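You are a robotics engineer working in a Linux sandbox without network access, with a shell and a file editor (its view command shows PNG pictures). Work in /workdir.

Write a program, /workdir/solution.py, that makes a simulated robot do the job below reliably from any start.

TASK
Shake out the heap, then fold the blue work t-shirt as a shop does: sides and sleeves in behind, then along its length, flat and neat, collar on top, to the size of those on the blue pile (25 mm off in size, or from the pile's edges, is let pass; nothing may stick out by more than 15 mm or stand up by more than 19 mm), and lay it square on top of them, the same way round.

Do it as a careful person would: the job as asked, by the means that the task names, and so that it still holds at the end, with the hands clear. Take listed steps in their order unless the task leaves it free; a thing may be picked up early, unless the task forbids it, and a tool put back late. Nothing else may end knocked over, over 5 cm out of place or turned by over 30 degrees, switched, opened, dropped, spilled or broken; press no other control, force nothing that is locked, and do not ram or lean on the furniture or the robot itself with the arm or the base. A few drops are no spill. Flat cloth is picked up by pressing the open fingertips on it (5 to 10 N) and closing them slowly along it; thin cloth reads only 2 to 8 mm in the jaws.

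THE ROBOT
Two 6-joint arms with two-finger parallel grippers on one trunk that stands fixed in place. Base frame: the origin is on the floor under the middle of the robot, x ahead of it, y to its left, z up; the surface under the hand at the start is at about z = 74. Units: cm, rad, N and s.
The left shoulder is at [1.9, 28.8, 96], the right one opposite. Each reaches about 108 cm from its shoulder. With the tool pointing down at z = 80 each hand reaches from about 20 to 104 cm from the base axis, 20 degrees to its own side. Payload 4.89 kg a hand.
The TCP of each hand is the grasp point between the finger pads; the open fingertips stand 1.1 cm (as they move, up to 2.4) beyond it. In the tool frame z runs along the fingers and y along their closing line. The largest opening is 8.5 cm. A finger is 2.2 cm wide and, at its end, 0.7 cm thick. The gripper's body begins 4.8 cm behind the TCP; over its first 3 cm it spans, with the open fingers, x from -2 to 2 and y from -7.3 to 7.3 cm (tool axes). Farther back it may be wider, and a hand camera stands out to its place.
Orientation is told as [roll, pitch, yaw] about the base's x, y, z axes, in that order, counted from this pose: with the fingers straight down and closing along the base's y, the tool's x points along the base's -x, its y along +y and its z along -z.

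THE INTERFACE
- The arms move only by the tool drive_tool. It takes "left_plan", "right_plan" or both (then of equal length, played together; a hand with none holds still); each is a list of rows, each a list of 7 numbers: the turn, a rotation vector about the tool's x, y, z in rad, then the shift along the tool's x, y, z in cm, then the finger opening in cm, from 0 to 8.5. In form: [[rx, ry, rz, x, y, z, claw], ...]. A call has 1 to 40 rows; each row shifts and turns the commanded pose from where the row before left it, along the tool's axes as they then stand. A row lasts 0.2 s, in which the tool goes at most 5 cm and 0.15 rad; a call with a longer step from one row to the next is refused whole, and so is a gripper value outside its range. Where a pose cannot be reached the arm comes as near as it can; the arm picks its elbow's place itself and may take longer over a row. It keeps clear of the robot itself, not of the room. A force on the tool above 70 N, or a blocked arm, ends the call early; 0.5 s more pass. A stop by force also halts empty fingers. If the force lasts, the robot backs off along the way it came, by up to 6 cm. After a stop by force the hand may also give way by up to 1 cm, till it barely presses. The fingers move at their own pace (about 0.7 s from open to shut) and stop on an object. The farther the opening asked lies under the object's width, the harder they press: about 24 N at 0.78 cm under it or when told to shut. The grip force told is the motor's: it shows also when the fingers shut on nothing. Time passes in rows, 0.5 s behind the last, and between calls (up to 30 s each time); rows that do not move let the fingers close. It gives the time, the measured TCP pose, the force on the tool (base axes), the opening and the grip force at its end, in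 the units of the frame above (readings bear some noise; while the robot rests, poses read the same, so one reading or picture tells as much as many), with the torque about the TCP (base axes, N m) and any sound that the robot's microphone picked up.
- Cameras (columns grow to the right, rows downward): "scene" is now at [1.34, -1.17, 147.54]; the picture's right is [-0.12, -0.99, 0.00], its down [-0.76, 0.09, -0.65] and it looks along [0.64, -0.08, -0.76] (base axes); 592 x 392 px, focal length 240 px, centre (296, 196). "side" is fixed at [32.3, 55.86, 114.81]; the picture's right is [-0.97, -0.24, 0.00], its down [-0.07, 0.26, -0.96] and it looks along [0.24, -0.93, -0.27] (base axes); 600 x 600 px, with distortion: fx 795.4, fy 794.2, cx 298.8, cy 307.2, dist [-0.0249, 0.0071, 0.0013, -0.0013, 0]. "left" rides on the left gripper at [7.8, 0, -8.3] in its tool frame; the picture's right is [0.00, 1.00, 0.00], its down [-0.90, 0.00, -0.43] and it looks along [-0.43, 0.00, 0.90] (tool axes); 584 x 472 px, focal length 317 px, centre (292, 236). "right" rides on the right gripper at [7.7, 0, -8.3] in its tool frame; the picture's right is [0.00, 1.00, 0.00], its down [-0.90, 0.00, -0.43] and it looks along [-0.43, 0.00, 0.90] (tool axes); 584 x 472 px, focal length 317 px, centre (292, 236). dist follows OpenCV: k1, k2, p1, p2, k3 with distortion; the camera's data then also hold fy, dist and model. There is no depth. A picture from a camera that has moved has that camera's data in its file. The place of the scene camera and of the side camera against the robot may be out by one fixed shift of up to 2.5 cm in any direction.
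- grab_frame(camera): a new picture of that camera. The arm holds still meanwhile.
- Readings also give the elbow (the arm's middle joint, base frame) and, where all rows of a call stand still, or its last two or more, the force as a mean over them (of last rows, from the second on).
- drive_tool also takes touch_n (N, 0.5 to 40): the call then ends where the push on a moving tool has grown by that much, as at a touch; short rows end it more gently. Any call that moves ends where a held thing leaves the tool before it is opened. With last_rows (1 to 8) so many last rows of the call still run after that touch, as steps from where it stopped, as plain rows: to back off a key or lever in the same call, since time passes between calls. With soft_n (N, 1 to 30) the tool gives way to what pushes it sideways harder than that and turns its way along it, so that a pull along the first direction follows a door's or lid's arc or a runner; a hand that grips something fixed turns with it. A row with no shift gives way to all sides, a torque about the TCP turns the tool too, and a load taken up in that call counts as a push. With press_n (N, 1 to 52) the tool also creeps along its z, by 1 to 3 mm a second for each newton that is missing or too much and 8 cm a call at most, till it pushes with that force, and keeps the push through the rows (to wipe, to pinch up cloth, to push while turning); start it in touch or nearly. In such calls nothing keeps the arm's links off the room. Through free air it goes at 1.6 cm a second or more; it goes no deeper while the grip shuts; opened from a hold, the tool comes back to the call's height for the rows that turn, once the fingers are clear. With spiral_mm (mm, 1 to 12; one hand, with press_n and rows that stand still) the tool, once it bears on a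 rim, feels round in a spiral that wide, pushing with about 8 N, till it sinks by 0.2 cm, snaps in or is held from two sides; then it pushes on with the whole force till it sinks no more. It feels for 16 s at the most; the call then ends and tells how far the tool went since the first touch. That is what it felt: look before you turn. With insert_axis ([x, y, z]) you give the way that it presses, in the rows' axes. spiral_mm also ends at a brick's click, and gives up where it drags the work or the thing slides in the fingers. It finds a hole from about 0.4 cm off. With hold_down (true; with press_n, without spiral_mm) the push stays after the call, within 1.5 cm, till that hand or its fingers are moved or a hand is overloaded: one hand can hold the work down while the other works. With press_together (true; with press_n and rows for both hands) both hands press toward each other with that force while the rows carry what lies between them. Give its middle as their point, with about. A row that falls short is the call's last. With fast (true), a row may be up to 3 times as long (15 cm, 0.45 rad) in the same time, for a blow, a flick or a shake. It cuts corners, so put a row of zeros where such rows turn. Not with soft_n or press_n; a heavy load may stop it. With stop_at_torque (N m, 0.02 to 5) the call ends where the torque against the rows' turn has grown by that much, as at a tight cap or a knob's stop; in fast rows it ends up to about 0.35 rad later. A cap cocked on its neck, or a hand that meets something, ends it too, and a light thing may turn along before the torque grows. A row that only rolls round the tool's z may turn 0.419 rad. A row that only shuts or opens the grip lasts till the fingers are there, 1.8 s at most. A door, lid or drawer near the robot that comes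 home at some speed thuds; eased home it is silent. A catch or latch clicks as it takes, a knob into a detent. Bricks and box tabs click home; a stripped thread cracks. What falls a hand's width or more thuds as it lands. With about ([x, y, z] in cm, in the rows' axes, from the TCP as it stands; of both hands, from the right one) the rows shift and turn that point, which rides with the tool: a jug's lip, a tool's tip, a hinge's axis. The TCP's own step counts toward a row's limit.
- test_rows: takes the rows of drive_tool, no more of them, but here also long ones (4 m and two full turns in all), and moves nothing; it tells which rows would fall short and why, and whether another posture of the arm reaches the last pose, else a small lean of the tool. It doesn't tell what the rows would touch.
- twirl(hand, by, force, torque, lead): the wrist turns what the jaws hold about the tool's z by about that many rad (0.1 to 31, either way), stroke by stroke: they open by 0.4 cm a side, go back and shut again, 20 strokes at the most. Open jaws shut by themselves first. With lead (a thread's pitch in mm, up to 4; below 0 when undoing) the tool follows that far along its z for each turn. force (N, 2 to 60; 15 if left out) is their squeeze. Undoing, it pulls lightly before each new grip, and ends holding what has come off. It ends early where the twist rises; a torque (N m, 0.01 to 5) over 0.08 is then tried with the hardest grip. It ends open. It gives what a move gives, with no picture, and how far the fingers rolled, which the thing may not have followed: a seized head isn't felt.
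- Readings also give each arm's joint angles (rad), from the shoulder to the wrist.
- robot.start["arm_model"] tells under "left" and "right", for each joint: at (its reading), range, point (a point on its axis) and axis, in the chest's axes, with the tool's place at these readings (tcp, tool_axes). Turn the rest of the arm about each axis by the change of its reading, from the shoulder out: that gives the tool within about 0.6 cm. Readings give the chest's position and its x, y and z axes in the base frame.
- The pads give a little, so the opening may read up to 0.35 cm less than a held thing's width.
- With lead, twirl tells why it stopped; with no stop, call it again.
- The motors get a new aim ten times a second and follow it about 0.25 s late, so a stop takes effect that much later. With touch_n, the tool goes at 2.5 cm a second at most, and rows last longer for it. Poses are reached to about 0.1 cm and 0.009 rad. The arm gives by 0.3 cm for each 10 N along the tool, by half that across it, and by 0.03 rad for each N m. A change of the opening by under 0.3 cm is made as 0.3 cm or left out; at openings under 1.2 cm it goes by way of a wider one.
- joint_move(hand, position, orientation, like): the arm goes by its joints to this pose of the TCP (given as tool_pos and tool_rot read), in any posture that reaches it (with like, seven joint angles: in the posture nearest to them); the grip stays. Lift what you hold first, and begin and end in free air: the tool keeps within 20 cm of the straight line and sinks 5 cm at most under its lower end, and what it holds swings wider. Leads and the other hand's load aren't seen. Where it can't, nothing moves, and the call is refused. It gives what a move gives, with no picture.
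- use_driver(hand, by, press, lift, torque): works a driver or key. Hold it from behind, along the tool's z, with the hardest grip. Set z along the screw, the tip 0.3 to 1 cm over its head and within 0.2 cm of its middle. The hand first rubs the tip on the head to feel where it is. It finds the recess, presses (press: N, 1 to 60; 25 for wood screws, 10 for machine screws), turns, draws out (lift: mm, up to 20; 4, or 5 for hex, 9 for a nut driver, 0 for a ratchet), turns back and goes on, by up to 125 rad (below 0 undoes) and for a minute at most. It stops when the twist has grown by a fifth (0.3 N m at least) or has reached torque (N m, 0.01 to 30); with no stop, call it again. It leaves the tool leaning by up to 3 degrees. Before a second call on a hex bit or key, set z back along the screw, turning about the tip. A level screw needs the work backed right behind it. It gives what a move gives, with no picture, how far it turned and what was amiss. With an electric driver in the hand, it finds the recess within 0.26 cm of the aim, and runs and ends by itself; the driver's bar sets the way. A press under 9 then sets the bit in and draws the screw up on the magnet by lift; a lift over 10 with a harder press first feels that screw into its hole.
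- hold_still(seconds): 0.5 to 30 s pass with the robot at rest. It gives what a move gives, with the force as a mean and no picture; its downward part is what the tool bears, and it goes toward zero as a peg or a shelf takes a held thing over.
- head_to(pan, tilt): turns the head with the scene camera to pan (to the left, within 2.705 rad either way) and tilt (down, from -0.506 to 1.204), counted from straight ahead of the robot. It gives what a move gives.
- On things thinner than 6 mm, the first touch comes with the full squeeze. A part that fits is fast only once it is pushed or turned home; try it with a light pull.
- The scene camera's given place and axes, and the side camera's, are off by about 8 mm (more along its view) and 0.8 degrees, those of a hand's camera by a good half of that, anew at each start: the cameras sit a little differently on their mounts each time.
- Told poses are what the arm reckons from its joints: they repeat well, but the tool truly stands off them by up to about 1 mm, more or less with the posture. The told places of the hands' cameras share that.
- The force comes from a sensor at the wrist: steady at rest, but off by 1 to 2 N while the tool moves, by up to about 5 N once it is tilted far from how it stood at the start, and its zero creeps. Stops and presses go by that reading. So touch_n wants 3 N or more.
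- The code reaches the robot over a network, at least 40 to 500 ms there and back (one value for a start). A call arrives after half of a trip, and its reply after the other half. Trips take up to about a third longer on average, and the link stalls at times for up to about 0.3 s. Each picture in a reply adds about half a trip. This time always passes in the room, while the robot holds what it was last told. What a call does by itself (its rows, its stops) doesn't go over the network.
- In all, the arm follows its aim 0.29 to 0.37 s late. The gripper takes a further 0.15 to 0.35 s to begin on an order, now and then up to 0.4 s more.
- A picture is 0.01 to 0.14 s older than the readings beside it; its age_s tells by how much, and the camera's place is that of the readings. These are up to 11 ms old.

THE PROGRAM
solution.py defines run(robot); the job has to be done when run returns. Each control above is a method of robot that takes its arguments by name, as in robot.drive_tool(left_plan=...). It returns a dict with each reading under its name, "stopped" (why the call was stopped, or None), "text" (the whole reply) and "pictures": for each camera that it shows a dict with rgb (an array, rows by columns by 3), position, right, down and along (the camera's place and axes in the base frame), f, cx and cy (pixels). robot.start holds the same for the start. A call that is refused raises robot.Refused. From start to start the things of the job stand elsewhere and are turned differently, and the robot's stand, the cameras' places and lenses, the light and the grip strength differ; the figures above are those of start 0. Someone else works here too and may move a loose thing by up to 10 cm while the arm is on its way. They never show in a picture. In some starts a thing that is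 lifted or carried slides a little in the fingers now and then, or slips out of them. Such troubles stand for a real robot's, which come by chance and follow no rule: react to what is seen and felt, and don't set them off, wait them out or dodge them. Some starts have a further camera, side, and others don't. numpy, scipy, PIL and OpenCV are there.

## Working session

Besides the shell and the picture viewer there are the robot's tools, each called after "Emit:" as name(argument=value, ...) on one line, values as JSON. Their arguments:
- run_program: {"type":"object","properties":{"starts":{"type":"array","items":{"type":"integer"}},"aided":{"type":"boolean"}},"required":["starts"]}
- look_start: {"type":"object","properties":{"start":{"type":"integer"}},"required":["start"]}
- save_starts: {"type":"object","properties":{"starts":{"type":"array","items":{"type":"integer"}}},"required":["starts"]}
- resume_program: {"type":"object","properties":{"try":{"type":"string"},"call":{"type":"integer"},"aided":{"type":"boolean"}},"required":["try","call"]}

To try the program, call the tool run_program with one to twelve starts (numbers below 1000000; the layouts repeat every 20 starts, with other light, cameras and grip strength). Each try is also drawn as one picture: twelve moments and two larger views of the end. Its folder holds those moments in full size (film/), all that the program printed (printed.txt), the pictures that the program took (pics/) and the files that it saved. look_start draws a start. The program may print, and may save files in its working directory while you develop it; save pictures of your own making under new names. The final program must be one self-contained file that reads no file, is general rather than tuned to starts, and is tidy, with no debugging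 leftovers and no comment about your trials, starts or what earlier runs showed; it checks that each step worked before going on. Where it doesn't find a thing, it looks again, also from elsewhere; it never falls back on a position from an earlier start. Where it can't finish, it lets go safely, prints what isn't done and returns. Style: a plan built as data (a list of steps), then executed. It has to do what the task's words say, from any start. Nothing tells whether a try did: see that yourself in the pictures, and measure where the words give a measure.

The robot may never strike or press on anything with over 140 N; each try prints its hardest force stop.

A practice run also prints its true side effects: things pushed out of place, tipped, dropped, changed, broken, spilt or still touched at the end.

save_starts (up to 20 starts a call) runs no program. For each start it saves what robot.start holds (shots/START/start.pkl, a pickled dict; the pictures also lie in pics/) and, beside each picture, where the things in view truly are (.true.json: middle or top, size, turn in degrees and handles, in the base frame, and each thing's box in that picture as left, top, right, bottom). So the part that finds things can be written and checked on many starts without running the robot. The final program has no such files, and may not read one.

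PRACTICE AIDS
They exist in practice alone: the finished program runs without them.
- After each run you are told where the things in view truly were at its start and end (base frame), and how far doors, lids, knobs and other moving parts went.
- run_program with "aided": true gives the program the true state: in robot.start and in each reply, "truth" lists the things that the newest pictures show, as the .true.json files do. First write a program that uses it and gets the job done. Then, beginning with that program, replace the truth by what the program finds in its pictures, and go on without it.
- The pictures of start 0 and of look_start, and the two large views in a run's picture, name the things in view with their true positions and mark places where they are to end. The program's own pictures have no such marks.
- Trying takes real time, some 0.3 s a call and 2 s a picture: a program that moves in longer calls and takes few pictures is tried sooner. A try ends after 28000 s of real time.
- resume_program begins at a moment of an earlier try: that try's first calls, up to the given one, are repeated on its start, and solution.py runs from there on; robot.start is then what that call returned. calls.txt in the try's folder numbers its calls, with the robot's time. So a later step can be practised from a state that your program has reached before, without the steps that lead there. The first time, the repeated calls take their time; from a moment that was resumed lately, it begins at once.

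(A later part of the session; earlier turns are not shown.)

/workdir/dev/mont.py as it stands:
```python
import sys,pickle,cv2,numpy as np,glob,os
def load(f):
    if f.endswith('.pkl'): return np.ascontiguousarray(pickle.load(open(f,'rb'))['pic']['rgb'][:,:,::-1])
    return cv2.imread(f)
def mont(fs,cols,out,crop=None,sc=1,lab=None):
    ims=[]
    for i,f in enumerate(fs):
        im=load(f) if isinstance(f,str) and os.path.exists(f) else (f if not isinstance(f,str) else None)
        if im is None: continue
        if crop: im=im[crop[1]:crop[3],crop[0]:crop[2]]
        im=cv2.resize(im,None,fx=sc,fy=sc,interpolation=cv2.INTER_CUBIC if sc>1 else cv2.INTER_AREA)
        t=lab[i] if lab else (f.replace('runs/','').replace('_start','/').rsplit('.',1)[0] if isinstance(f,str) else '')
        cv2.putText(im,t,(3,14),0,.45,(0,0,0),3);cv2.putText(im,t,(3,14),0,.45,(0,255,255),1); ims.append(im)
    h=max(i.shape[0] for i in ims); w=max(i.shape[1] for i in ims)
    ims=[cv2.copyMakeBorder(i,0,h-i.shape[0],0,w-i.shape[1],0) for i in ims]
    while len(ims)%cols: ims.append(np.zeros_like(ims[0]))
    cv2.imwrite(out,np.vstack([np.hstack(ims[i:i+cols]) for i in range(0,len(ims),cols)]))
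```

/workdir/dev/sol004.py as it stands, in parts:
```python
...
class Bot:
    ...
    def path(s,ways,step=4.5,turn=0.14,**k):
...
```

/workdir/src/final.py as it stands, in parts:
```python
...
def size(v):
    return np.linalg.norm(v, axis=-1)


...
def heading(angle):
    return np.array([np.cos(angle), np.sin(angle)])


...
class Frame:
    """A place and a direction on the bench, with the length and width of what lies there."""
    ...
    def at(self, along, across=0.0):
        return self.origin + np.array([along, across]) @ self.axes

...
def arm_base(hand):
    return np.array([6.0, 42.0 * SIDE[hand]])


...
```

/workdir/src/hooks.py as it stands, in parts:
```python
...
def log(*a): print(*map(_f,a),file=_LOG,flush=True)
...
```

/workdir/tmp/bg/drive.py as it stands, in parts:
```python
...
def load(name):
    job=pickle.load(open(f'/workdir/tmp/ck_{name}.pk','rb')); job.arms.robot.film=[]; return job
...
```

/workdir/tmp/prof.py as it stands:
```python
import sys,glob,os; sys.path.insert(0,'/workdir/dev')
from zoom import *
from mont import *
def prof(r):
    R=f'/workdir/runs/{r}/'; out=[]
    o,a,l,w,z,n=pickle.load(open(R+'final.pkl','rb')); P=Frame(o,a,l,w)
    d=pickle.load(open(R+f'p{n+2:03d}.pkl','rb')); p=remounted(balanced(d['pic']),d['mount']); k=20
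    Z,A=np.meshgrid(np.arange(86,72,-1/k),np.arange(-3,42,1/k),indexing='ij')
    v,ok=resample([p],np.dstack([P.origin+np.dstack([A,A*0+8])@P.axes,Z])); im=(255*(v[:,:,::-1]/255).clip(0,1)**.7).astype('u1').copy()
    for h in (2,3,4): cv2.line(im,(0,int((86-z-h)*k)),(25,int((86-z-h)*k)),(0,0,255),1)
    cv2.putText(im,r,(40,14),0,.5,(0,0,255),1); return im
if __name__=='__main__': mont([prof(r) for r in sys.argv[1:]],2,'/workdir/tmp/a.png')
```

View /workdir/tmp/a.png

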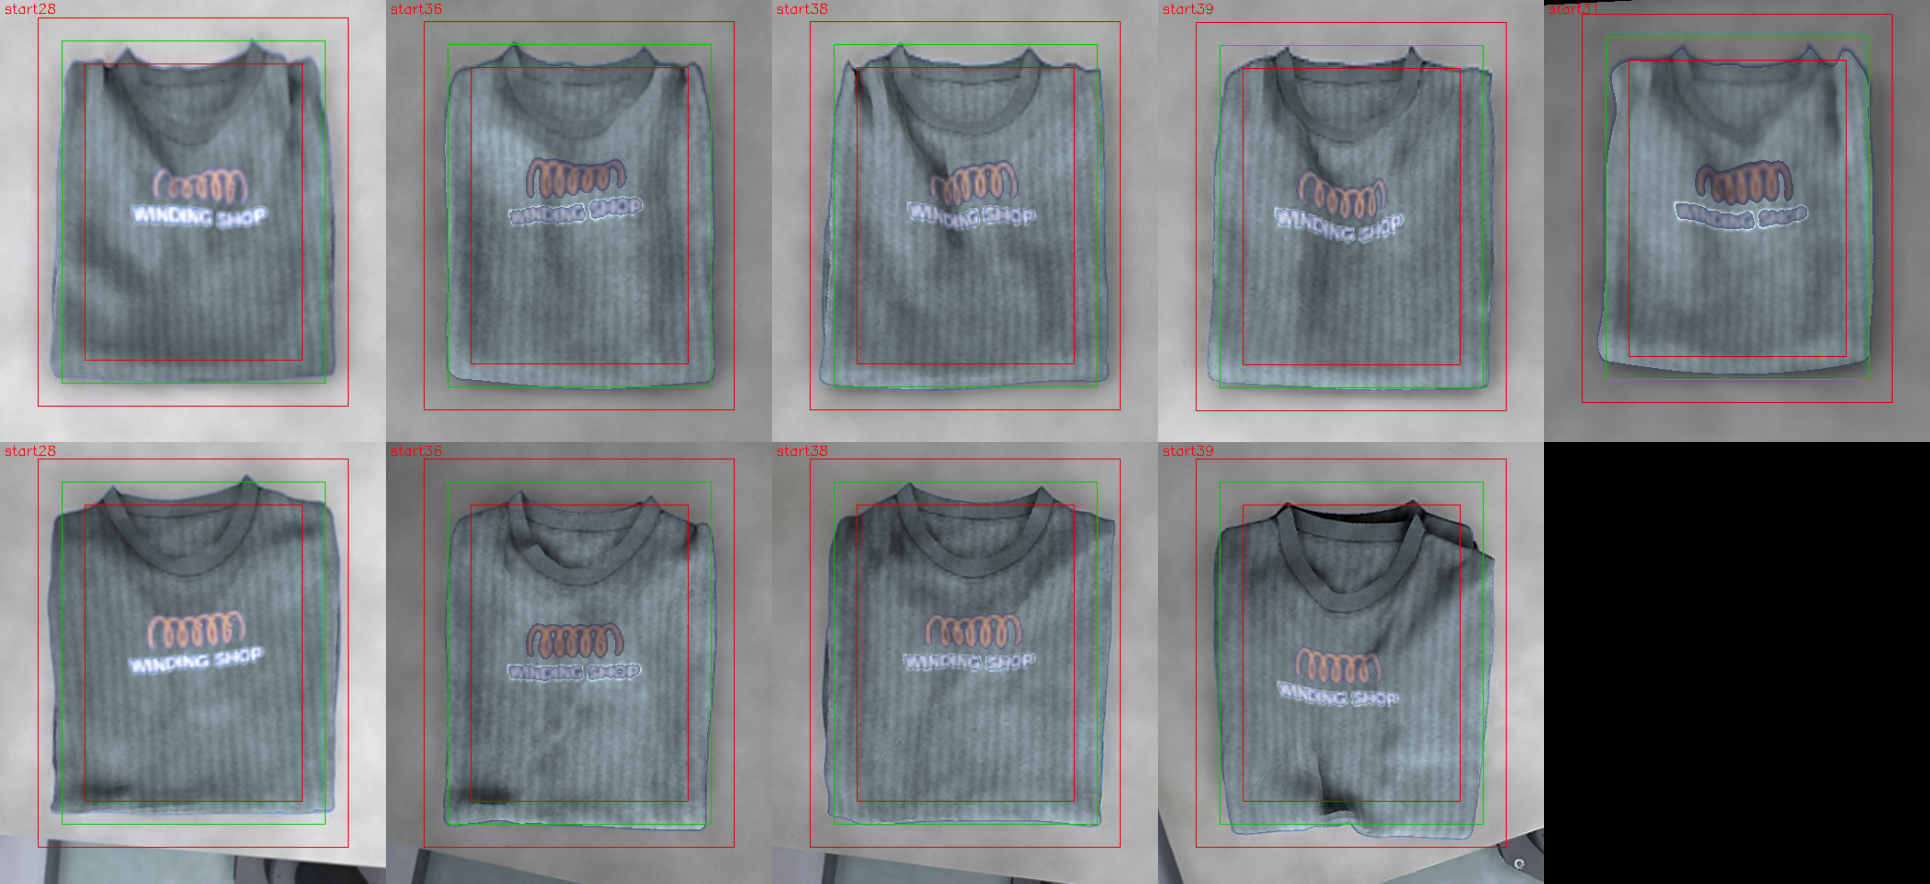

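```bash
cd /workdir; python tmp/prof.py 022_start21 022_start23 022_start24 022_start25 022_start27 022_start28 022_start36 022_start38 022_start39; for s in 23 39 31 29 38; do echo == $s; sed -n '/STEP lay_on_pile/,$p' runs/022_start$s/log.txt | cut -c1-230; done
```

```text
== 23
STEP lay_on_pile F(101.1,-2.0,187.5deg,38.1x29.9)
#126 t=277.5 dt=2.1 n=6 r=3 |[63.6,42.4,115.3] w=8.52 F=[0,0,0] |[38.0,-38.0,132.0] w=4.05 F=[0,0,0] 
#128 t=278.9 dt=1.4 n=2 r=2 |[68.3,42.2,118.1] w=8.52 F=[0,0,-1] |[38.1,-38.0,132.0] w=4.05 F=[0,0,0] 
  neck (F(77.1,37.1,162.0deg,0.0x0.0),0.46)
  collar (F(76.9,36.7,162.0deg,35.8x27.4),0.46) ((14.1,14.0),(13.8,13.8),(13.5,13.6),(13.2,13.3),(13.2,13.4))
  pile F(76.9,36.7,162.0deg,35.8x27.4) 77.95
#130 t=281.1 dt=2.2 n=4 r=2 |[37.8,45.9,131.7] w=3.99 F=[-1,0,-1] |[38.0,-38.0,132.0] w=4.05 F=[1,0,0] 
  pinch (right) (([64.3,-1.0],-1.44))
#131 t=283.7 dt=2.6 n=9 r=8 |[37.9,45.9,131.8] w=3.99 F=[0,0,-1] |[64.2,-1.0,77.5] w=5.04 F=[0,-1,0] 
#132 t=286.7 dt=3.0 n=8 r=41 |[37.9,45.9,131.8] w=3.99 F=[0,0,-1] |[64.2,-1.0,76.9] w=0.45 F=[0,-1,8] 
#133 t=288.9 dt=2.2 n=2 r=29 |[37.9,45.9,131.8] w=3.99 F=[0,0,0] |[64.1,-1.0,81.6] w=4.95 F=[0,-1,0] 
  pinch (right) (([65.3,-1.2],-1.44))
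#134 t=290.5 dt=1.6 n=4 r=9 |[37.9,45.9,131.8] w=3.99 F=[0,0,-1] |[65.4,-1.2,77.4] w=4.95 F=[0,0,0] 
#135 t=293.5 dt=3.0 n=8 r=43 |[37.9,45.9,131.8] w=3.99 F=[0,0,-1] |[65.5,-1.1,76.9] w=0.63 F=[1,1,7] 
#136 t=296.9 dt=3.4 n=13 r=51 |[84.8,10.2,77.7] w=5.01 F=[-1,1,0] |[65.4,-1.2,76.9] w=0.63 F=[1,0,6] 
#137 t=300.5 dt=3.6 n=9 r=54 |[85.2,7.5,77.4] w=0.81 F=[0,0,3] |[65.4,-1.2,76.9] w=0.63 F=[1,0,6] 
#138 t=306.6 dt=6.1 n=26 r=133 |[68.5,50.6,83.0] w=0.72 F=[-2,-1,1] |[45.3,51.3,82.0] w=0.6 F=[2,0,-1] 
#139 t=311.6 dt=5.0 n=13 r=47 |[69.1,52.8,95.3] w=3.51 F=[0,0,-1] |[45.0,0.1,110.0] w=3.48 F=[0,0,0] 
#140 t=313.4 dt=1.8 n=5 r=2 |[63.6,42.2,115.2] w=8.52 F=[0,0,-1] |[38.0,-38.0,131.9] w=3.99 F=[0,0,0] 
#141 pic left [82.0,[[67.3,44.5,79.3],[60.9,32.4,79.7],[64.4,40.7,80.1],[61.9,45.3,79.2]],[74.3,37.2,78.1],0.31]
#142 t=315.8 dt=2.4 n=2 r=2 |[68.3,42.2,118.1] w=8.52 F=[-1,-1,-1] |[38.1,-38.1,132.1] w=3.99 F=[0,0,1] 
CHECK FAILED lay_on_pile the shirt juts out from the pile
FINAL F(76.9,36.7,162.0deg,35.8x27.4)
#144 t=318.1 dt=2.3 n=6 r=2 |[59.9,15.4,85.0] w=8.52 F=[1,-1,-2] |[38.0,-38.1,132.1] w=3.99 F=[0,-1,0] 
#146 t=319.6 dt=1.5 n=2 r=2 |[59.9,15.5,104.9] w=8.52 F=[0,0,-2] |[38.1,-38.1,132.1] w=3.99 F=[0,0,0] 
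== 39
STEP lay_on_pile F(101.4,-3.2,180.8deg,37.0x29.9)
#132 t=297.1 dt=1.9 n=6 r=2 |[64.7,44.5,115.2] w=8.51 F=[1,0,0] |[38.0,-38.0,132.0] w=4.03 F=[0,0,0] 
#134 t=298.6 dt=1.5 n=2 r=1 |[69.3,44.4,118.2] w=8.51 F=[0,0,-1] |[38.0,-38.0,132.0] w=4.03 F=[0,0,0] 
  neck (F(78.2,39.3,161.5deg,0.0x0.0),0.47)
  collar (F(78.1,38.8,161.5deg,35.9x27.6),0.47) ((14.2,14.0),(13.9,13.9),(13.6,13.7),(13.2,13.3),(13.3,13.4))
  pile F(78.1,38.8,161.5deg,35.9x27.6) 77.97
#136 t=301.3 dt=2.7 n=4 r=3 |[38.0,45.9,131.8] w=4.0 F=[0,0,0] |[38.0,-38.0,132.0] w=4.03 F=[0,0,0] 
  pinch (right) (([66.2,-1.0],-1.56))
#137 t=303.9 dt=2.6 n=9 r=8 |[38.0,45.9,131.8] w=4.0 F=[0,0,0] |[65.8,-1.2,77.2] w=5.04 F=[0,0,0] 
#138 t=307.0 dt=3.1 n=8 r=53 |[38.0,45.9,131.8] w=4.0 F=[0,0,0] |[66.0,-1.2,76.8] w=0.45 F=[0,-1,8] 
#139 t=308.9 dt=1.9 n=2 r=26 |[38.1,45.9,131.8] w=4.0 F=[0,1,0] |[65.9,-1.2,81.5] w=4.99 F=[0,0,0] 
  pinch (right) (([67.2,-1.2],-1.56))
#140 t=310.4 dt=1.5 n=4 r=9 |[38.0,45.9,131.8] w=4.0 F=[1,0,0] |[67.1,-1.2,77.4] w=4.99 F=[0,0,0] 
#141 t=313.7 dt=3.3 n=8 r=48 |[38.0,45.9,131.8] w=4.0 F=[0,0,0] |[67.2,-1.2,76.8] w=0.56 F=[1,0,8] 
#142 t=317.9 dt=4.2 n=13 r=56 |[88.6,10.6,77.6] w=4.99 F=[0,0,0] |[67.2,-1.2,76.8] w=0.56 F=[1,0,8] 
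#143 t=321.8 dt=3.9 n=9 r=62 |[88.6,8.0,77.5] w=0.8 F=[-1,0,4] |[67.2,-1.2,76.8] w=0.56 F=[1,-1,8] 
#144 t=327.8 dt=6.0 n=26 r=127 |[71.1,51.9,82.8] w=0.77 F=[-1,0,1] |[45.9,50.6,82.0] w=0.51 F=[1,-1,4] 
#145 t=332.4 dt=4.6 n=13 r=42 |[71.9,54.1,95.0] w=3.55 F=[1,0,0] |[44.8,-0.0,109.8] w=3.52 F=[0,0,0] 
#146 t=335.0 dt=2.6 n=5 r=2 |[64.7,44.5,115.2] w=8.51 F=[0,1,0] |[38.1,-38.0,132.1] w=4.03 F=[0,0,0] 
#147 pic left [83.3,[[69.7,47.7,78.6],[65.2,37.1,79.4],[58.3,39.2,78.6],[60.9,53.7,79.1]],[74.6,39.9,78.1],0.29]
#148 t=337.1 dt=2.1 n=2 r=2 |[69.3,44.5,118.1] w=8.51 F=[1,0,-1] |[38.0,-38.0,131.9] w=4.03 F=[0,0,0] 
FINAL F(78.1,38.8,161.5deg,35.9x27.6)
#150 t=339.6 dt=2.5 n=6 r=3 |[61.1,15.3,84.9] w=8.51 F=[1,2,0] |[38.0,-38.1,132.0] w=4.03 F=[0,0,0] 
#152 t=341.0 dt=1.4 n=2 r=2 |[61.1,15.3,105.1] w=8.51 F=[1,2,0] |[38.0,-38.1,131.9] w=4.03 F=[0,0,0] 
#153 t=343.6 dt=2.6 n=2 r=3 |[61.1,15.3,105.0] w=4.51 F=[1,2,-1] |[38.0,-38.1,131.9] w=4.51 F=[0,0,0] 
#154 t=345.9 dt=2.3 n=7 r=3 |[38.0,45.9,132.0] w=4.03 F=[0,0,0] |[38.0,-38.0,132.0] w=4.03 F=[0,0,0] 
== 31
STEP lay_on_pile F(103.6,-6.3,176.6deg,35.2x28.8)
#123 t=264.5 dt=1.9 n=6 r=3 |[62.3,42.5,115.2] w=8.51 F=[0,-2,-1] |[38.0,-38.0,132.0] w=4.0 F=[0,0,0] 
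#125 t=266.0 dt=1.5 n=2 r=2 |[66.7,42.4,118.2] w=8.51 F=[2,0,0] |[38.0,-38.0,132.1] w=4.0 F=[0,0,0] 
  neck (F(76.4,41.0,174.5deg,0.0x0.0),0.48)
  collar (F(76.3,40.6,174.5deg,35.8x27.4),0.48) ((14.0,14.0),(13.8,13.9),(13.5,13.7),(13.2,13.4),(13.2,13.4))
  pile F(76.3,40.6,174.5deg,35.8x27.4) 77.77
#127 t=269.2 dt=3.2 n=3 r=3 |[38.1,46.1,131.9] w=4.0 F=[1,0,-1] |[38.0,-38.0,132.0] w=4.0 F=[0,0,0] 
  pinch (right) (([71.2,5.5],4.65))
#128 t=272.8 dt=3.6 n=14 r=14 |[38.0,46.1,131.9] w=4.0 F=[1,0,0] |[71.4,5.4,77.6] w=5.0 F=[0,0,2] 
#129 t=276.7 dt=3.9 n=8 r=108 |[38.0,46.1,131.9] w=4.0 F=[1,0,0] |[71.5,5.4,77.3] w=0.67 F=[2,-1,8] 
#130 t=278.6 dt=1.9 n=13 r=37 |[66.0,16.3,108.5] w=5.0 F=[2,-1,-1] |[71.6,5.3,77.3] w=0.55 F=[-1,0,7] stopped in row 6 (left hand): the arm was blocked (arm near the other arm); the commanded  left hand out of reach, approached as
SETBACK lay_on_pile stopped in row 6 (left hand): the arm was blocked (arm near the other arm); the commanded pose is now the measured one
== 29
STEP lay_on_pile F(104.5,-3.0,191.0deg,32.8x30.2)
#174 t=437.6 dt=2.1 n=6 r=2 |[82.6,25.0,109.6] w=8.52 F=[2,0,-1] |[38.0,-38.0,132.0] w=3.96 F=[1,0,1] stopped in row 3 (left hand): the arm was blocked (hand on something outside); the command
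SETBACK lay_on_pile stopped in row 3 (left hand): the arm was blocked (hand on something outside); the commanded pose is now the measured one
== 38
STEP lay_on_pile F(99.7,-5.3,177.0deg,36.9x30.2)
#132 t=299.9 dt=1.9 n=6 r=3 |[63.0,43.9,115.3] w=8.5 F=[0,0,0] |[38.0,-38.0,132.1] w=4.1 F=[-1,0,-1] 
#134 t=301.0 dt=1.1 n=2 r=1 |[67.4,43.8,118.1] w=8.5 F=[0,0,-1] |[38.1,-38.0,131.9] w=4.1 F=[0,1,-1] 
  neck (F(76.9,46.5,187.5deg,0.0x0.0),0.46)
  collar (F(76.9,46.1,187.5deg,35.8x27.5),0.46) ((14.0,14.0),(13.9,13.9),(13.6,13.6),(13.3,13.3),(13.4,13.3))
  pile F(76.9,46.1,187.5deg,35.8x27.5) 77.86
#136 t=302.7 dt=1.7 n=3 r=2 |[37.9,45.8,131.8] w=4.02 F=[0,0,0] |[38.1,-38.0,131.9] w=4.1 F=[0,-1,0] 
  pinch (right) (([65.1,6.7],4.66))
#137 t=306.2 dt=3.5 n=14 r=12 |[38.0,45.8,131.8] w=4.02 F=[0,0,0] |[64.8,6.8,77.5] w=4.95 F=[0,0,2] 
#138 t=313.3 dt=7.1 n=8 r=118 |[38.0,45.8,131.8] w=4.02 F=[0,0,-1] |[64.9,6.8,77.2] w=0.59 F=[1,1,8] 
#139 t=316.6 dt=3.3 n=13 r=54 |[88.4,9.6,77.5] w=4.99 F=[0,-1,3] |[64.9,6.8,77.2] w=0.43 F=[1,1,8] 
#140 t=321.1 dt=4.5 n=9 r=69 |[88.3,7.0,77.2] w=0.9 F=[-2,1,3] |[64.9,6.8,77.2] w=0.43 F=[0,1,8] 
#141 t=327.5 dt=6.4 n=24 r=96 |[65.0,54.1,82.7] w=0.74 F=[0,0,0] |[42.2,50.0,82.1] w=0.39 F=[0,1,1] 
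#142 t=332.4 dt=4.9 n=18 r=51 |[64.6,56.4,95.1] w=3.55 F=[0,0,0] |[45.2,-0.0,109.8] w=3.51 F=[0,1,0] 
#143 t=334.3 dt=1.9 n=5 r=2 |[62.9,43.6,115.2] w=8.5 F=[1,1,0] |[38.0,-37.8,132.2] w=4.02 F=[0,0,0] 
#144 pic left [82.6,[[67.2,53.4,78.8],[68.9,40.4,79.0],[62.0,40.0,78.8],[57.4,46.9,79.1]],[76.3,44.9,78.1],0.32]
#145 t=336.4 dt=2.1 n=2 r=2 |[67.5,43.7,118.1] w=8.5 F=[0,0,0] |[38.0,-38.0,132.0] w=4.02 F=[0,0,0] 
FINAL F(76.9,46.1,187.5deg,35.8x27.5)
#147 t=339.3 dt=2.9 n=6 r=2 |[59.1,15.4,85.2] w=8.5 F=[0,0,0] |[38.0,-38.0,132.0] w=4.02 F=[0,-1,-1] 
  true pile [([59.7,43.9,74.9],-85.0),([59.3,43.8,76.9],-82.0)]
#149 t=341.4 dt=2.1 n=2 r=2 |[59.2,15.3,105.1] w=8.5 F=[0,0,1] |[38.0,-38.0,132.0] w=4.02 F=[0,0,-1] 
#150 t=343.0 dt=1.6 n=2 r=2 |[59.2,15.3,105.0] w=4.52 F=[0,0,0] |[38.0,-38.0,132.0] w=4.52 F=[0,0,-1] 
#151 t=345.4 dt=2.4 n=7 r=2 |[38.0,45.8,132.1] w=4.02 F=[0,0,0] |[38.0,-38.0,132.0] w=4.02 F=[0,0,0] 
```

View /workdir/tmp/a.png

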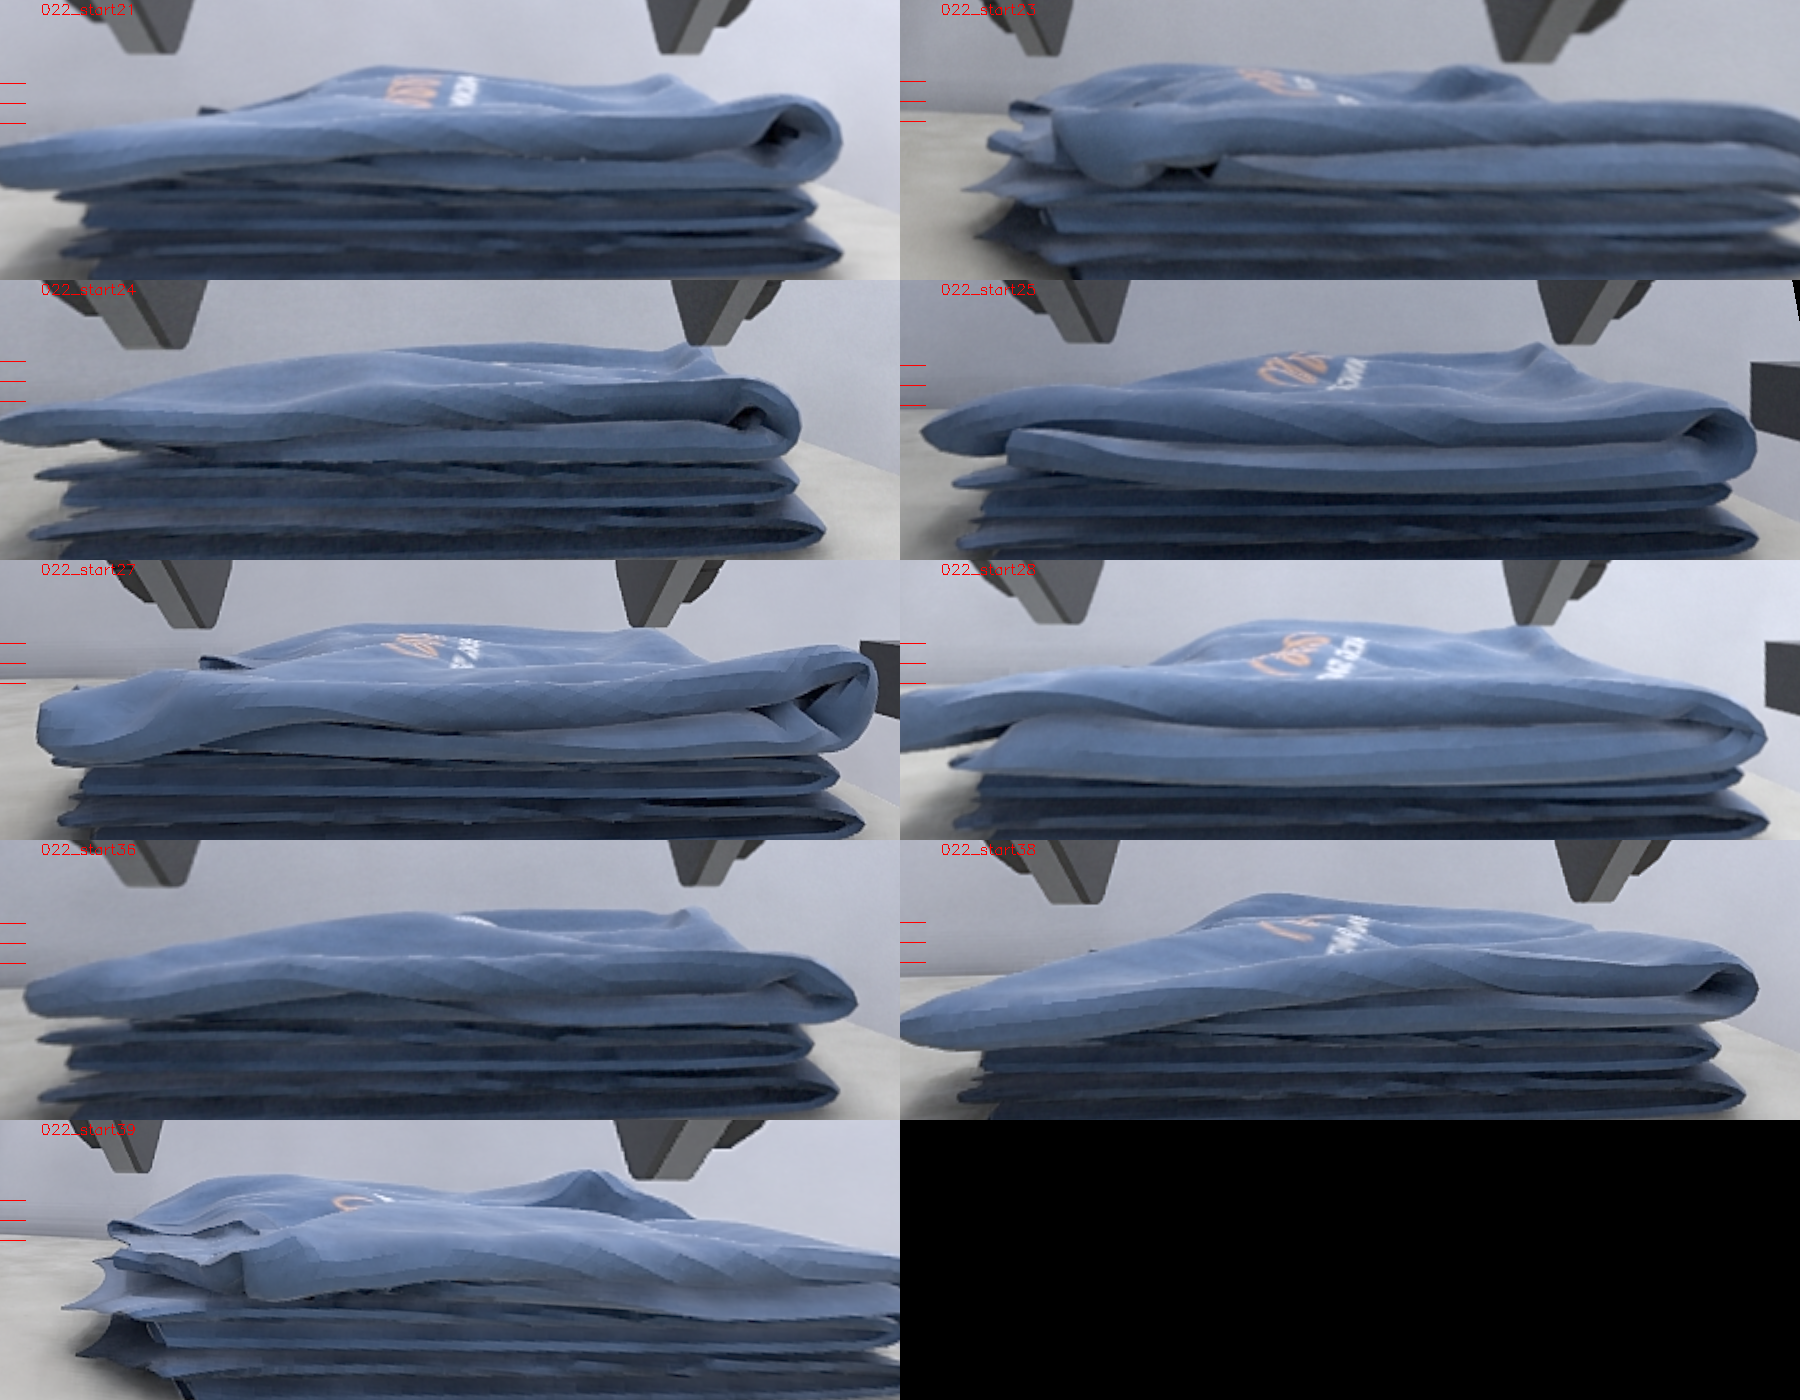

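```bash
cd /workdir; cat > tmp/lanes.py <<'EOF'
import sys,glob,json; sys.path.insert(0,'/workdir'); 
import numpy as np
src=open('/workdir/src/final.py').read(); exec(src)
for n in range(20):
    ts=[t for f in glob.glob(f'/workdir/shots/{n}/pics/*.true.json') for t in (lambda d:d if isinstance(d,list) else d.get('things',d))(json.load(open(f))) if t['name'].startswith('folded')]
    t=max(ts,key=lambda t:t['centre'][2]); a=np.radians(t['yaw']+270); c=np.array(t['centre'][:2]); P=Frame(c-18.6*heading(a),a,37.2,28.6)
    print(n,c,t['yaw']+90,[round(float(size(P.at(35.5,l+1.7*0)-arm_base('right'))),1) for l in (-11,-8,-5,-2,0)])
EOF
python tmp/lanes.py; for s in 21 24 25 27 28 36; do echo == $s; sed -n '/STEP lay_on_pile/,$p' runs/022_start$s/log.txt | grep -E "STEP|pinch|pile F|n=(2[0-9]|8|9) " | cut -c1-170; done; sed -n '/STEP fold_length/,$p' runs/022_start29/log.txt | cut -c1-250
```

```text
0 [55.9 43.6] -3.0 [103.1, 100.2, 97.3, 94.5, 92.6]
1 [59.3 45.2] 9.0 [101.6, 99.0, 96.4, 93.8, 92.1]
2 [59.3 40.5] -1.0 [100.7, 97.9, 95.1, 92.3, 90.4]
3 [59.7 42.6] -18.0 [108.4, 105.4, 102.4, 99.4, 97.4]
== 21
STEP lay_on_pile F(99.0,-4.0,184.3deg,36.6x29.7)
  pile F(77.2,47.5,188.0deg,35.8x27.6) 77.85
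  pinch (right) (([63.7,4.2],-1.49))
#176 t=432.6 dt=2.7 n=9 r=6 |[37.9,46.0,131.7] w=4.0 F=[0,-1,0] |[63.6,4.2,77.6] w=5.0 F=[-1,0,1] 
#177 t=435.3 dt=2.7 n=8 r=31 |[37.9,46.0,131.7] w=4.0 F=[0,-1,0] |[63.7,4.3,77.3] w=0.84 F=[-1,-1,9] 
#179 t=443.7 dt=4.8 n=9 r=48 |[86.6,7.2,77.5] w=0.76 F=[-1,0,3] |[63.7,4.3,77.3] w=0.76 F=[-1,-1,8] 
#180 t=449.5 dt=5.8 n=24 r=45 |[65.6,55.8,82.7] w=0.76 F=[0,-1,1] |[42.8,51.8,82.2] w=0.68 F=[1,-1,4] 
== 24
STEP lay_on_pile F(100.8,-5.5,183.0deg,35.7x28.4)
  pile F(77.6,49.0,195.5deg,35.9x27.5) 77.91
  pinch (right) (([66.7,2.6],-1.52))
#145 t=332.7 dt=2.6 n=8 r=36 |[38.0,46.1,131.8] w=4.0 F=[0,0,0] |[66.9,2.6,77.3] w=0.83 F=[0,-2,8] 
#147 t=340.4 dt=3.5 n=9 r=43 |[89.5,4.4,77.6] w=1.01 F=[1,0,3] |[66.9,2.6,77.3] w=0.79 F=[0,-2,9] 
#148 t=346.4 dt=6.0 n=26 r=106 |[65.7,55.0,82.8] w=0.94 F=[-1,0,1] |[43.6,48.1,81.9] w=0.76 F=[0,-1,2] 
== 25
STEP lay_on_pile F(99.9,-4.9,184.9deg,37.0x30.2)
  pile F(73.9,43.6,187.0deg,35.8x27.6) 77.73
  pinch (right) (([64.2,3.1],-1.49))
#162 t=391.7 dt=2.9 n=9 r=8 |[38.0,45.9,131.9] w=3.97 F=[0,-1,0] |[64.2,3.1,77.5] w=5.06 F=[0,-1,0] 
#163 t=395.9 dt=4.2 n=8 r=46 |[37.9,45.9,131.9] w=3.97 F=[0,-1,0] |[64.4,3.1,77.2] w=1.02 F=[0,-1,7] 
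#165 t=404.6 dt=5.1 n=9 r=63 |[86.8,6.0,77.1] w=0.96 F=[0,-1,4] |[64.4,3.0,77.2] w=0.99 F=[2,-1,7] 
#166 t=410.8 dt=6.2 n=25 r=79 |[62.0,52.8,82.9] w=0.9 F=[-1,-1,1] |[39.6,48.9,82.0] w=0.93 F=[0,-1,-1] 
== 27
STEP lay_on_pile F(101.8,-3.2,192.9deg,37.7x30.1)
  pile F(74.1,42.2,184.5deg,35.9x27.5) 77.85
  pinch (right) (([64.8,-0.6],-1.35))
#134 t=288.9 dt=2.5 n=9 r=11 |[38.1,46.0,131.9] w=4.03 F=[0,0,0] |[64.8,-0.6,77.5] w=5.02 F=[0,-1,1] 
#135 t=292.0 dt=3.1 n=8 r=80 |[38.0,46.1,131.9] w=4.03 F=[0,0,0] |[65.0,-0.6,77.2] w=0.95 F=[1,0,7] 
#137 t=303.4 dt=7.2 n=9 r=130 |[85.8,5.9,77.7] w=0.68 F=[-1,1,3] |[64.9,-0.6,77.1] w=0.91 F=[2,-1,7] 
#138 t=309.4 dt=6.0 n=26 r=124 |[61.7,51.8,82.8] w=0.65 F=[-2,-1,1] |[39.6,48.6,82.2] w=0.91 F=[1,-1,2] 
== 28
STEP lay_on_pile F(100.4,1.6,190.7deg,36.2x29.9)
  pile F(75.2,42.2,185.0deg,35.9x27.5) 77.82
  pinch (right) (([64.9,5.4],-1.38))
#168 t=400.9 dt=2.8 n=8 r=34 |[37.9,46.0,131.8] w=4.0 F=[0,0,0] |[65.0,5.6,77.3] w=0.75 F=[1,-1,8] 
#170 t=408.1 dt=3.7 n=9 r=52 |[87.6,10.5,77.3] w=0.75 F=[0,1,3] |[65.0,5.6,77.3] w=0.73 F=[0,-1,8] 
#171 t=413.6 dt=5.5 n=23 r=66 |[64.9,51.3,82.9] w=0.73 F=[0,-1,0] |[41.3,47.8,81.9] w=0.68 F=[1,-1,1] 
== 36
STEP lay_on_pile F(99.6,-4.5,185.2deg,36.8x28.6)
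  pile F(77.9,47.8,192.5deg,36.0x27.5) 77.84
  pinch (right) (([64.4,2.7],-1.48))
#132 t=291.4 dt=2.5 n=9 r=12 |[38.0,46.0,131.8] w=4.05 F=[0,0,0] |[64.6,2.6,77.5] w=5.03 F=[-1,0,1] 
#133 t=293.9 dt=2.5 n=8 r=37 |[38.0,46.0,131.8] w=4.05 F=[0,1,0] |[64.7,2.6,77.3] w=0.71 F=[1,-1,9] 
#135 t=301.6 dt=3.5 n=9 r=64 |[86.8,6.1,77.5] w=0.54 F=[-1,2,2] |[64.7,2.6,77.3] w=0.71 F=[1,-1,8] 
#136 t=307.2 dt=5.6 n=24 r=112 |[65.4,54.8,82.6] w=0.51 F=[0,-1,2] |[43.5,49.0,82.1] w=0.68 F=[1,0,2] 
STEP fold_length F(36.9,-13.4,6.5deg,65.6x28.4)
#163 t=407.7 dt=5.2 n=17 r=9 |[41.4,-0.8,77.3] w=3.96 F=[2,0,0] |[43.8,-26.4,77.6] w=4.0 F=[2,1,1] 
#164 t=413.0 dt=5.3 n=9 r=40 |[41.7,-3.5,76.9] w=0.44 F=[1,0,3] |[43.5,-23.6,77.0] w=0.4 F=[3,1,4] 
#165 t=419.5 dt=6.5 n=26 r=67 |[97.2,4.9,78.3] w=0.4 F=[1,0,-1] |[99.4,-17.6,78.6] w=0.36 F=[2,1,2] 
#166 t=424.9 dt=5.4 n=15 r=20 |[38.5,46.1,132.2] w=4.0 F=[1,0,0] |[37.9,-37.9,131.8] w=3.96 F=[1,1,1] 
#167 t=427.8 dt=2.9 n=6 r=2 |[58.3,-8.8,116.1] w=8.52 F=[2,0,0] |[38.0,-38.0,132.1] w=3.96 F=[1,1,1] 
#168 pic left [79.7,[[101.7,5.4,74.6],[103.2,-13.3,75.6],[85.3,-16.8,75.6],[84.2,-1.8,74.9]],[97.3,-6.4,74.8],0.28]
#169 t=429.7 dt=1.9 n=2 r=1 |[62.6,-9.1,120.2] w=8.52 F=[0,0,-1] |[38.0,-38.0,132.0] w=3.96 F=[1,1,1] 
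  neck (F(104.5,-3.2,191.0deg,0.0x0.0),0.47)
  collar (F(104.5,-3.0,191.0deg,32.8x30.2),0.47) ((14.9,14.7),(14.6,15.2),(15.2,15.1),(15.3,15.0),(14.9,14.2))
CHECK FAILED fold_length the folded shirt is not the size of the pile
  print at [15.1,-0.1]
#171 t=432.6 dt=2.9 n=6 r=2 |[87.1,22.3,86.4] w=8.52 F=[2,0,-2] |[38.0,-38.0,132.0] w=3.96 F=[2,0,1] 
#173 t=435.5 dt=2.9 n=3 r=2 |[87.1,22.2,111.2] w=8.52 F=[1,0,-2] |[38.0,-38.0,132.0] w=3.96 F=[1,1,2] 
STEP lay_on_pile F(104.5,-3.0,191.0deg,32.8x30.2)
#174 t=437.6 dt=2.1 n=6 r=2 |[82.6,25.0,109.6] w=8.52 F=[2,0,-1] |[38.0,-38.0,132.0] w=3.96 F=[1,0,1] stopped in row 3 (left hand): the arm was blocked (hand on something outside); the command
SETBACK lay_on_pile stopped in row 3 (left hand): the arm was blocked (hand on something outside); the commanded pose is now the measured oneTraceback (most recent call last):
  File "/workdir/tmp/lanes.py", line 6, in <module>
    t=max(ts,key=lambda t:t['centre'][2]); a=np.radians(t['yaw']+270); c=np.array(t['centre'][:2]); P=Frame(c-18.6*heading(a),a,37.2,28.6)
ValueError: max() iterable argument is empty
```

```bash
cd /workdir; cat > tmp/lanes.py <<'EOF'
import sys,glob,json,re,ast
import numpy as np
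src=open('/workdir/src/final.py').read(); exec(src)
PILES={}
for f in sorted(glob.glob('/workdir/runs/*/log.txt')):
    n=int(re.search(r'start(\d+)',f).group(1))%20
    for m in re.findall(r'true pile (.*)',open(f).read())[:1]:
        t=max(ast.literal_eval(m),key=lambda t:t[0][2])
        if t[0][2]>76: PILES.setdefault(n,t)
if __name__=='__main__':
  for n in sorted(PILES):
    t=PILES[n]; a=np.radians(t[1]+270); c=np.array(t[0][:2]); P=Frame(c-18.6*heading(a),a,37.2,28.6)
    print(n,c,t[1]+90,[round(float(size(P.at(35.5,l)-arm_base('right'))),1) for l in (-11,-8,-5,-2,0)])
EOF
python tmp/lanes.py; sed -n '/STEP lay_on_pile/,$p' runs/021_start0/log.txt | grep -E "STEP|pinch|pile F|n=(2[0-9]|8|9) " | cut -c1-170;  sed -n '/STEP lay_on_pile/,$p' runs/021_start2/log.txt | grep -E "STEP|pinch|pile F|n=(2[0-9]|8|9) " | cut -c1-170; ls dev; wc -l dev/sim.py dev/mock.py
```

```text
0 [55.9 43.6] -3.0 [103.1, 100.2, 97.3, 94.5, 92.6]
1 [59.3 45.2] 9.0 [101.6, 99.0, 96.4, 93.8, 92.1]
2 [59.3 40.5] -1.0 [100.7, 97.9, 95.1, 92.3, 90.4]
3 [59.7 42.6] -18.0 [108.4, 105.4, 102.4, 99.4, 97.4]
4 [60.8 44.2] 17.0 [98.4, 96.0, 93.7, 91.5, 90.0]
5 [55.9 41.7] 7.0 [97.9, 95.2, 92.5, 89.9, 88.1]
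6 [58.5 43.1] -5.0 [104.2, 101.3, 98.4, 95.5, 93.6]
7 [55.9 40.7] 5.0 [97.6, 94.9, 92.2, 89.5, 87.7]
8 [57.  40.7] 5.0 [98.0, 95.3, 92.6, 89.9, 88.1]
9 [59.5 42. ] 11.0 [98.0, 95.4, 92.9, 90.4, 88.8]
10 [59.9 41.9] 14.0 [97.0, 94.5, 92.1, 89.7, 88.2]
11 [58.3 42.4] -5.0 [103.5, 100.6, 97.7, 94.8, 92.9]
12 [58.3 43.2] -2.0 [103.2, 100.3, 97.5, 94.7, 92.8]
13 [58.1 44.8] 8.0 [101.2, 98.5, 95.9, 93.3, 91.6]
14 [57.1 41.7] 6.0 [98.6, 95.9, 93.2, 90.6, 88.8]
15 [58. 42.] 7.0 [98.8, 96.2, 93.5, 90.9, 89.2]
16 [60.2 44.1] 12.0 [99.8, 97.3, 94.8, 92.4, 90.8]
17 [57.4 42.8] 2.0 [101.1, 98.4, 95.6, 92.8, 91.0]
18 [59.3 43.8] 8.0 [100.6, 98.0, 95.4, 92.8, 91.1]
19 [60.7 44.8] -18.0 [110.8, 107.8, 104.8, 101.8, 99.8]
STEP lay_on_pile F(98.3,-3.5,180.6deg,36.5x28.2)
  pile F(73.8,42.8,177.0deg,35.8x27.5) 77.67
  pinch (right) (([63.8,5.8],-1.56))
#171 t=389.7 dt=2.7 n=8 r=70 |[38.0,45.9,131.9] w=4.0 F=[0,0,0] |[64.0,5.4,77.2] w=0.84 F=[1,0,8] 
#173 t=399.6 dt=6.6 n=9 r=119 |[87.2,6.8,77.0] w=0.84 F=[-1,1,2] |[64.0,5.4,77.2] w=0.84 F=[1,-1,8] 
#174 t=406.3 dt=6.7 n=25 r=88 |[63.8,52.1,82.5] w=0.84 F=[0,-1,1] |[40.5,51.0,81.9] w=0.8 F=[-1,-1,4] 
STEP lay_on_pile F(100.2,-1.8,189.3deg,36.1x31.1)
  pile F(77.5,40.1,179.0deg,35.8x27.5) 77.86
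  pinch (right) (([64.6,3.4],-1.41))
#128 t=328.8 dt=2.9 n=9 r=7 |[38.0,46.1,131.8] w=3.96 F=[0,0,0] |[64.5,3.3,77.4] w=5.0 F=[0,-1,0] 
#129 t=331.9 dt=3.1 n=8 r=26 |[38.0,46.1,131.8] w=3.96 F=[0,-1,0] |[64.7,3.3,77.2] w=0.71 F=[2,-1,8] 
#131 t=340.6 dt=5.0 n=9 r=49 |[87.9,8.0,77.1] w=1.16 F=[-2,-3,4] |[64.6,3.3,77.2] w=0.71 F=[3,-1,8] 
#132 t=346.5 dt=5.9 n=24 r=59 |[67.7,50.5,83.1] w=0.95 F=[-1,-1,0] |[43.8,48.4,82.2] w=0.71 F=[1,-1,-1] 
base.py
cloth.py
drive.py
ed.py
expA.py
expB.py
expC.py
fit0.py
hooks.py
kin.py
kmock.py
lib0.py
lib1.py
mock.py
mont.py
see0.py
show.py
sim.py
sol004.py
v.py
var.py
zoom.py
  118 dev/sim.py
   28 dev/mock.py
  146 total
```

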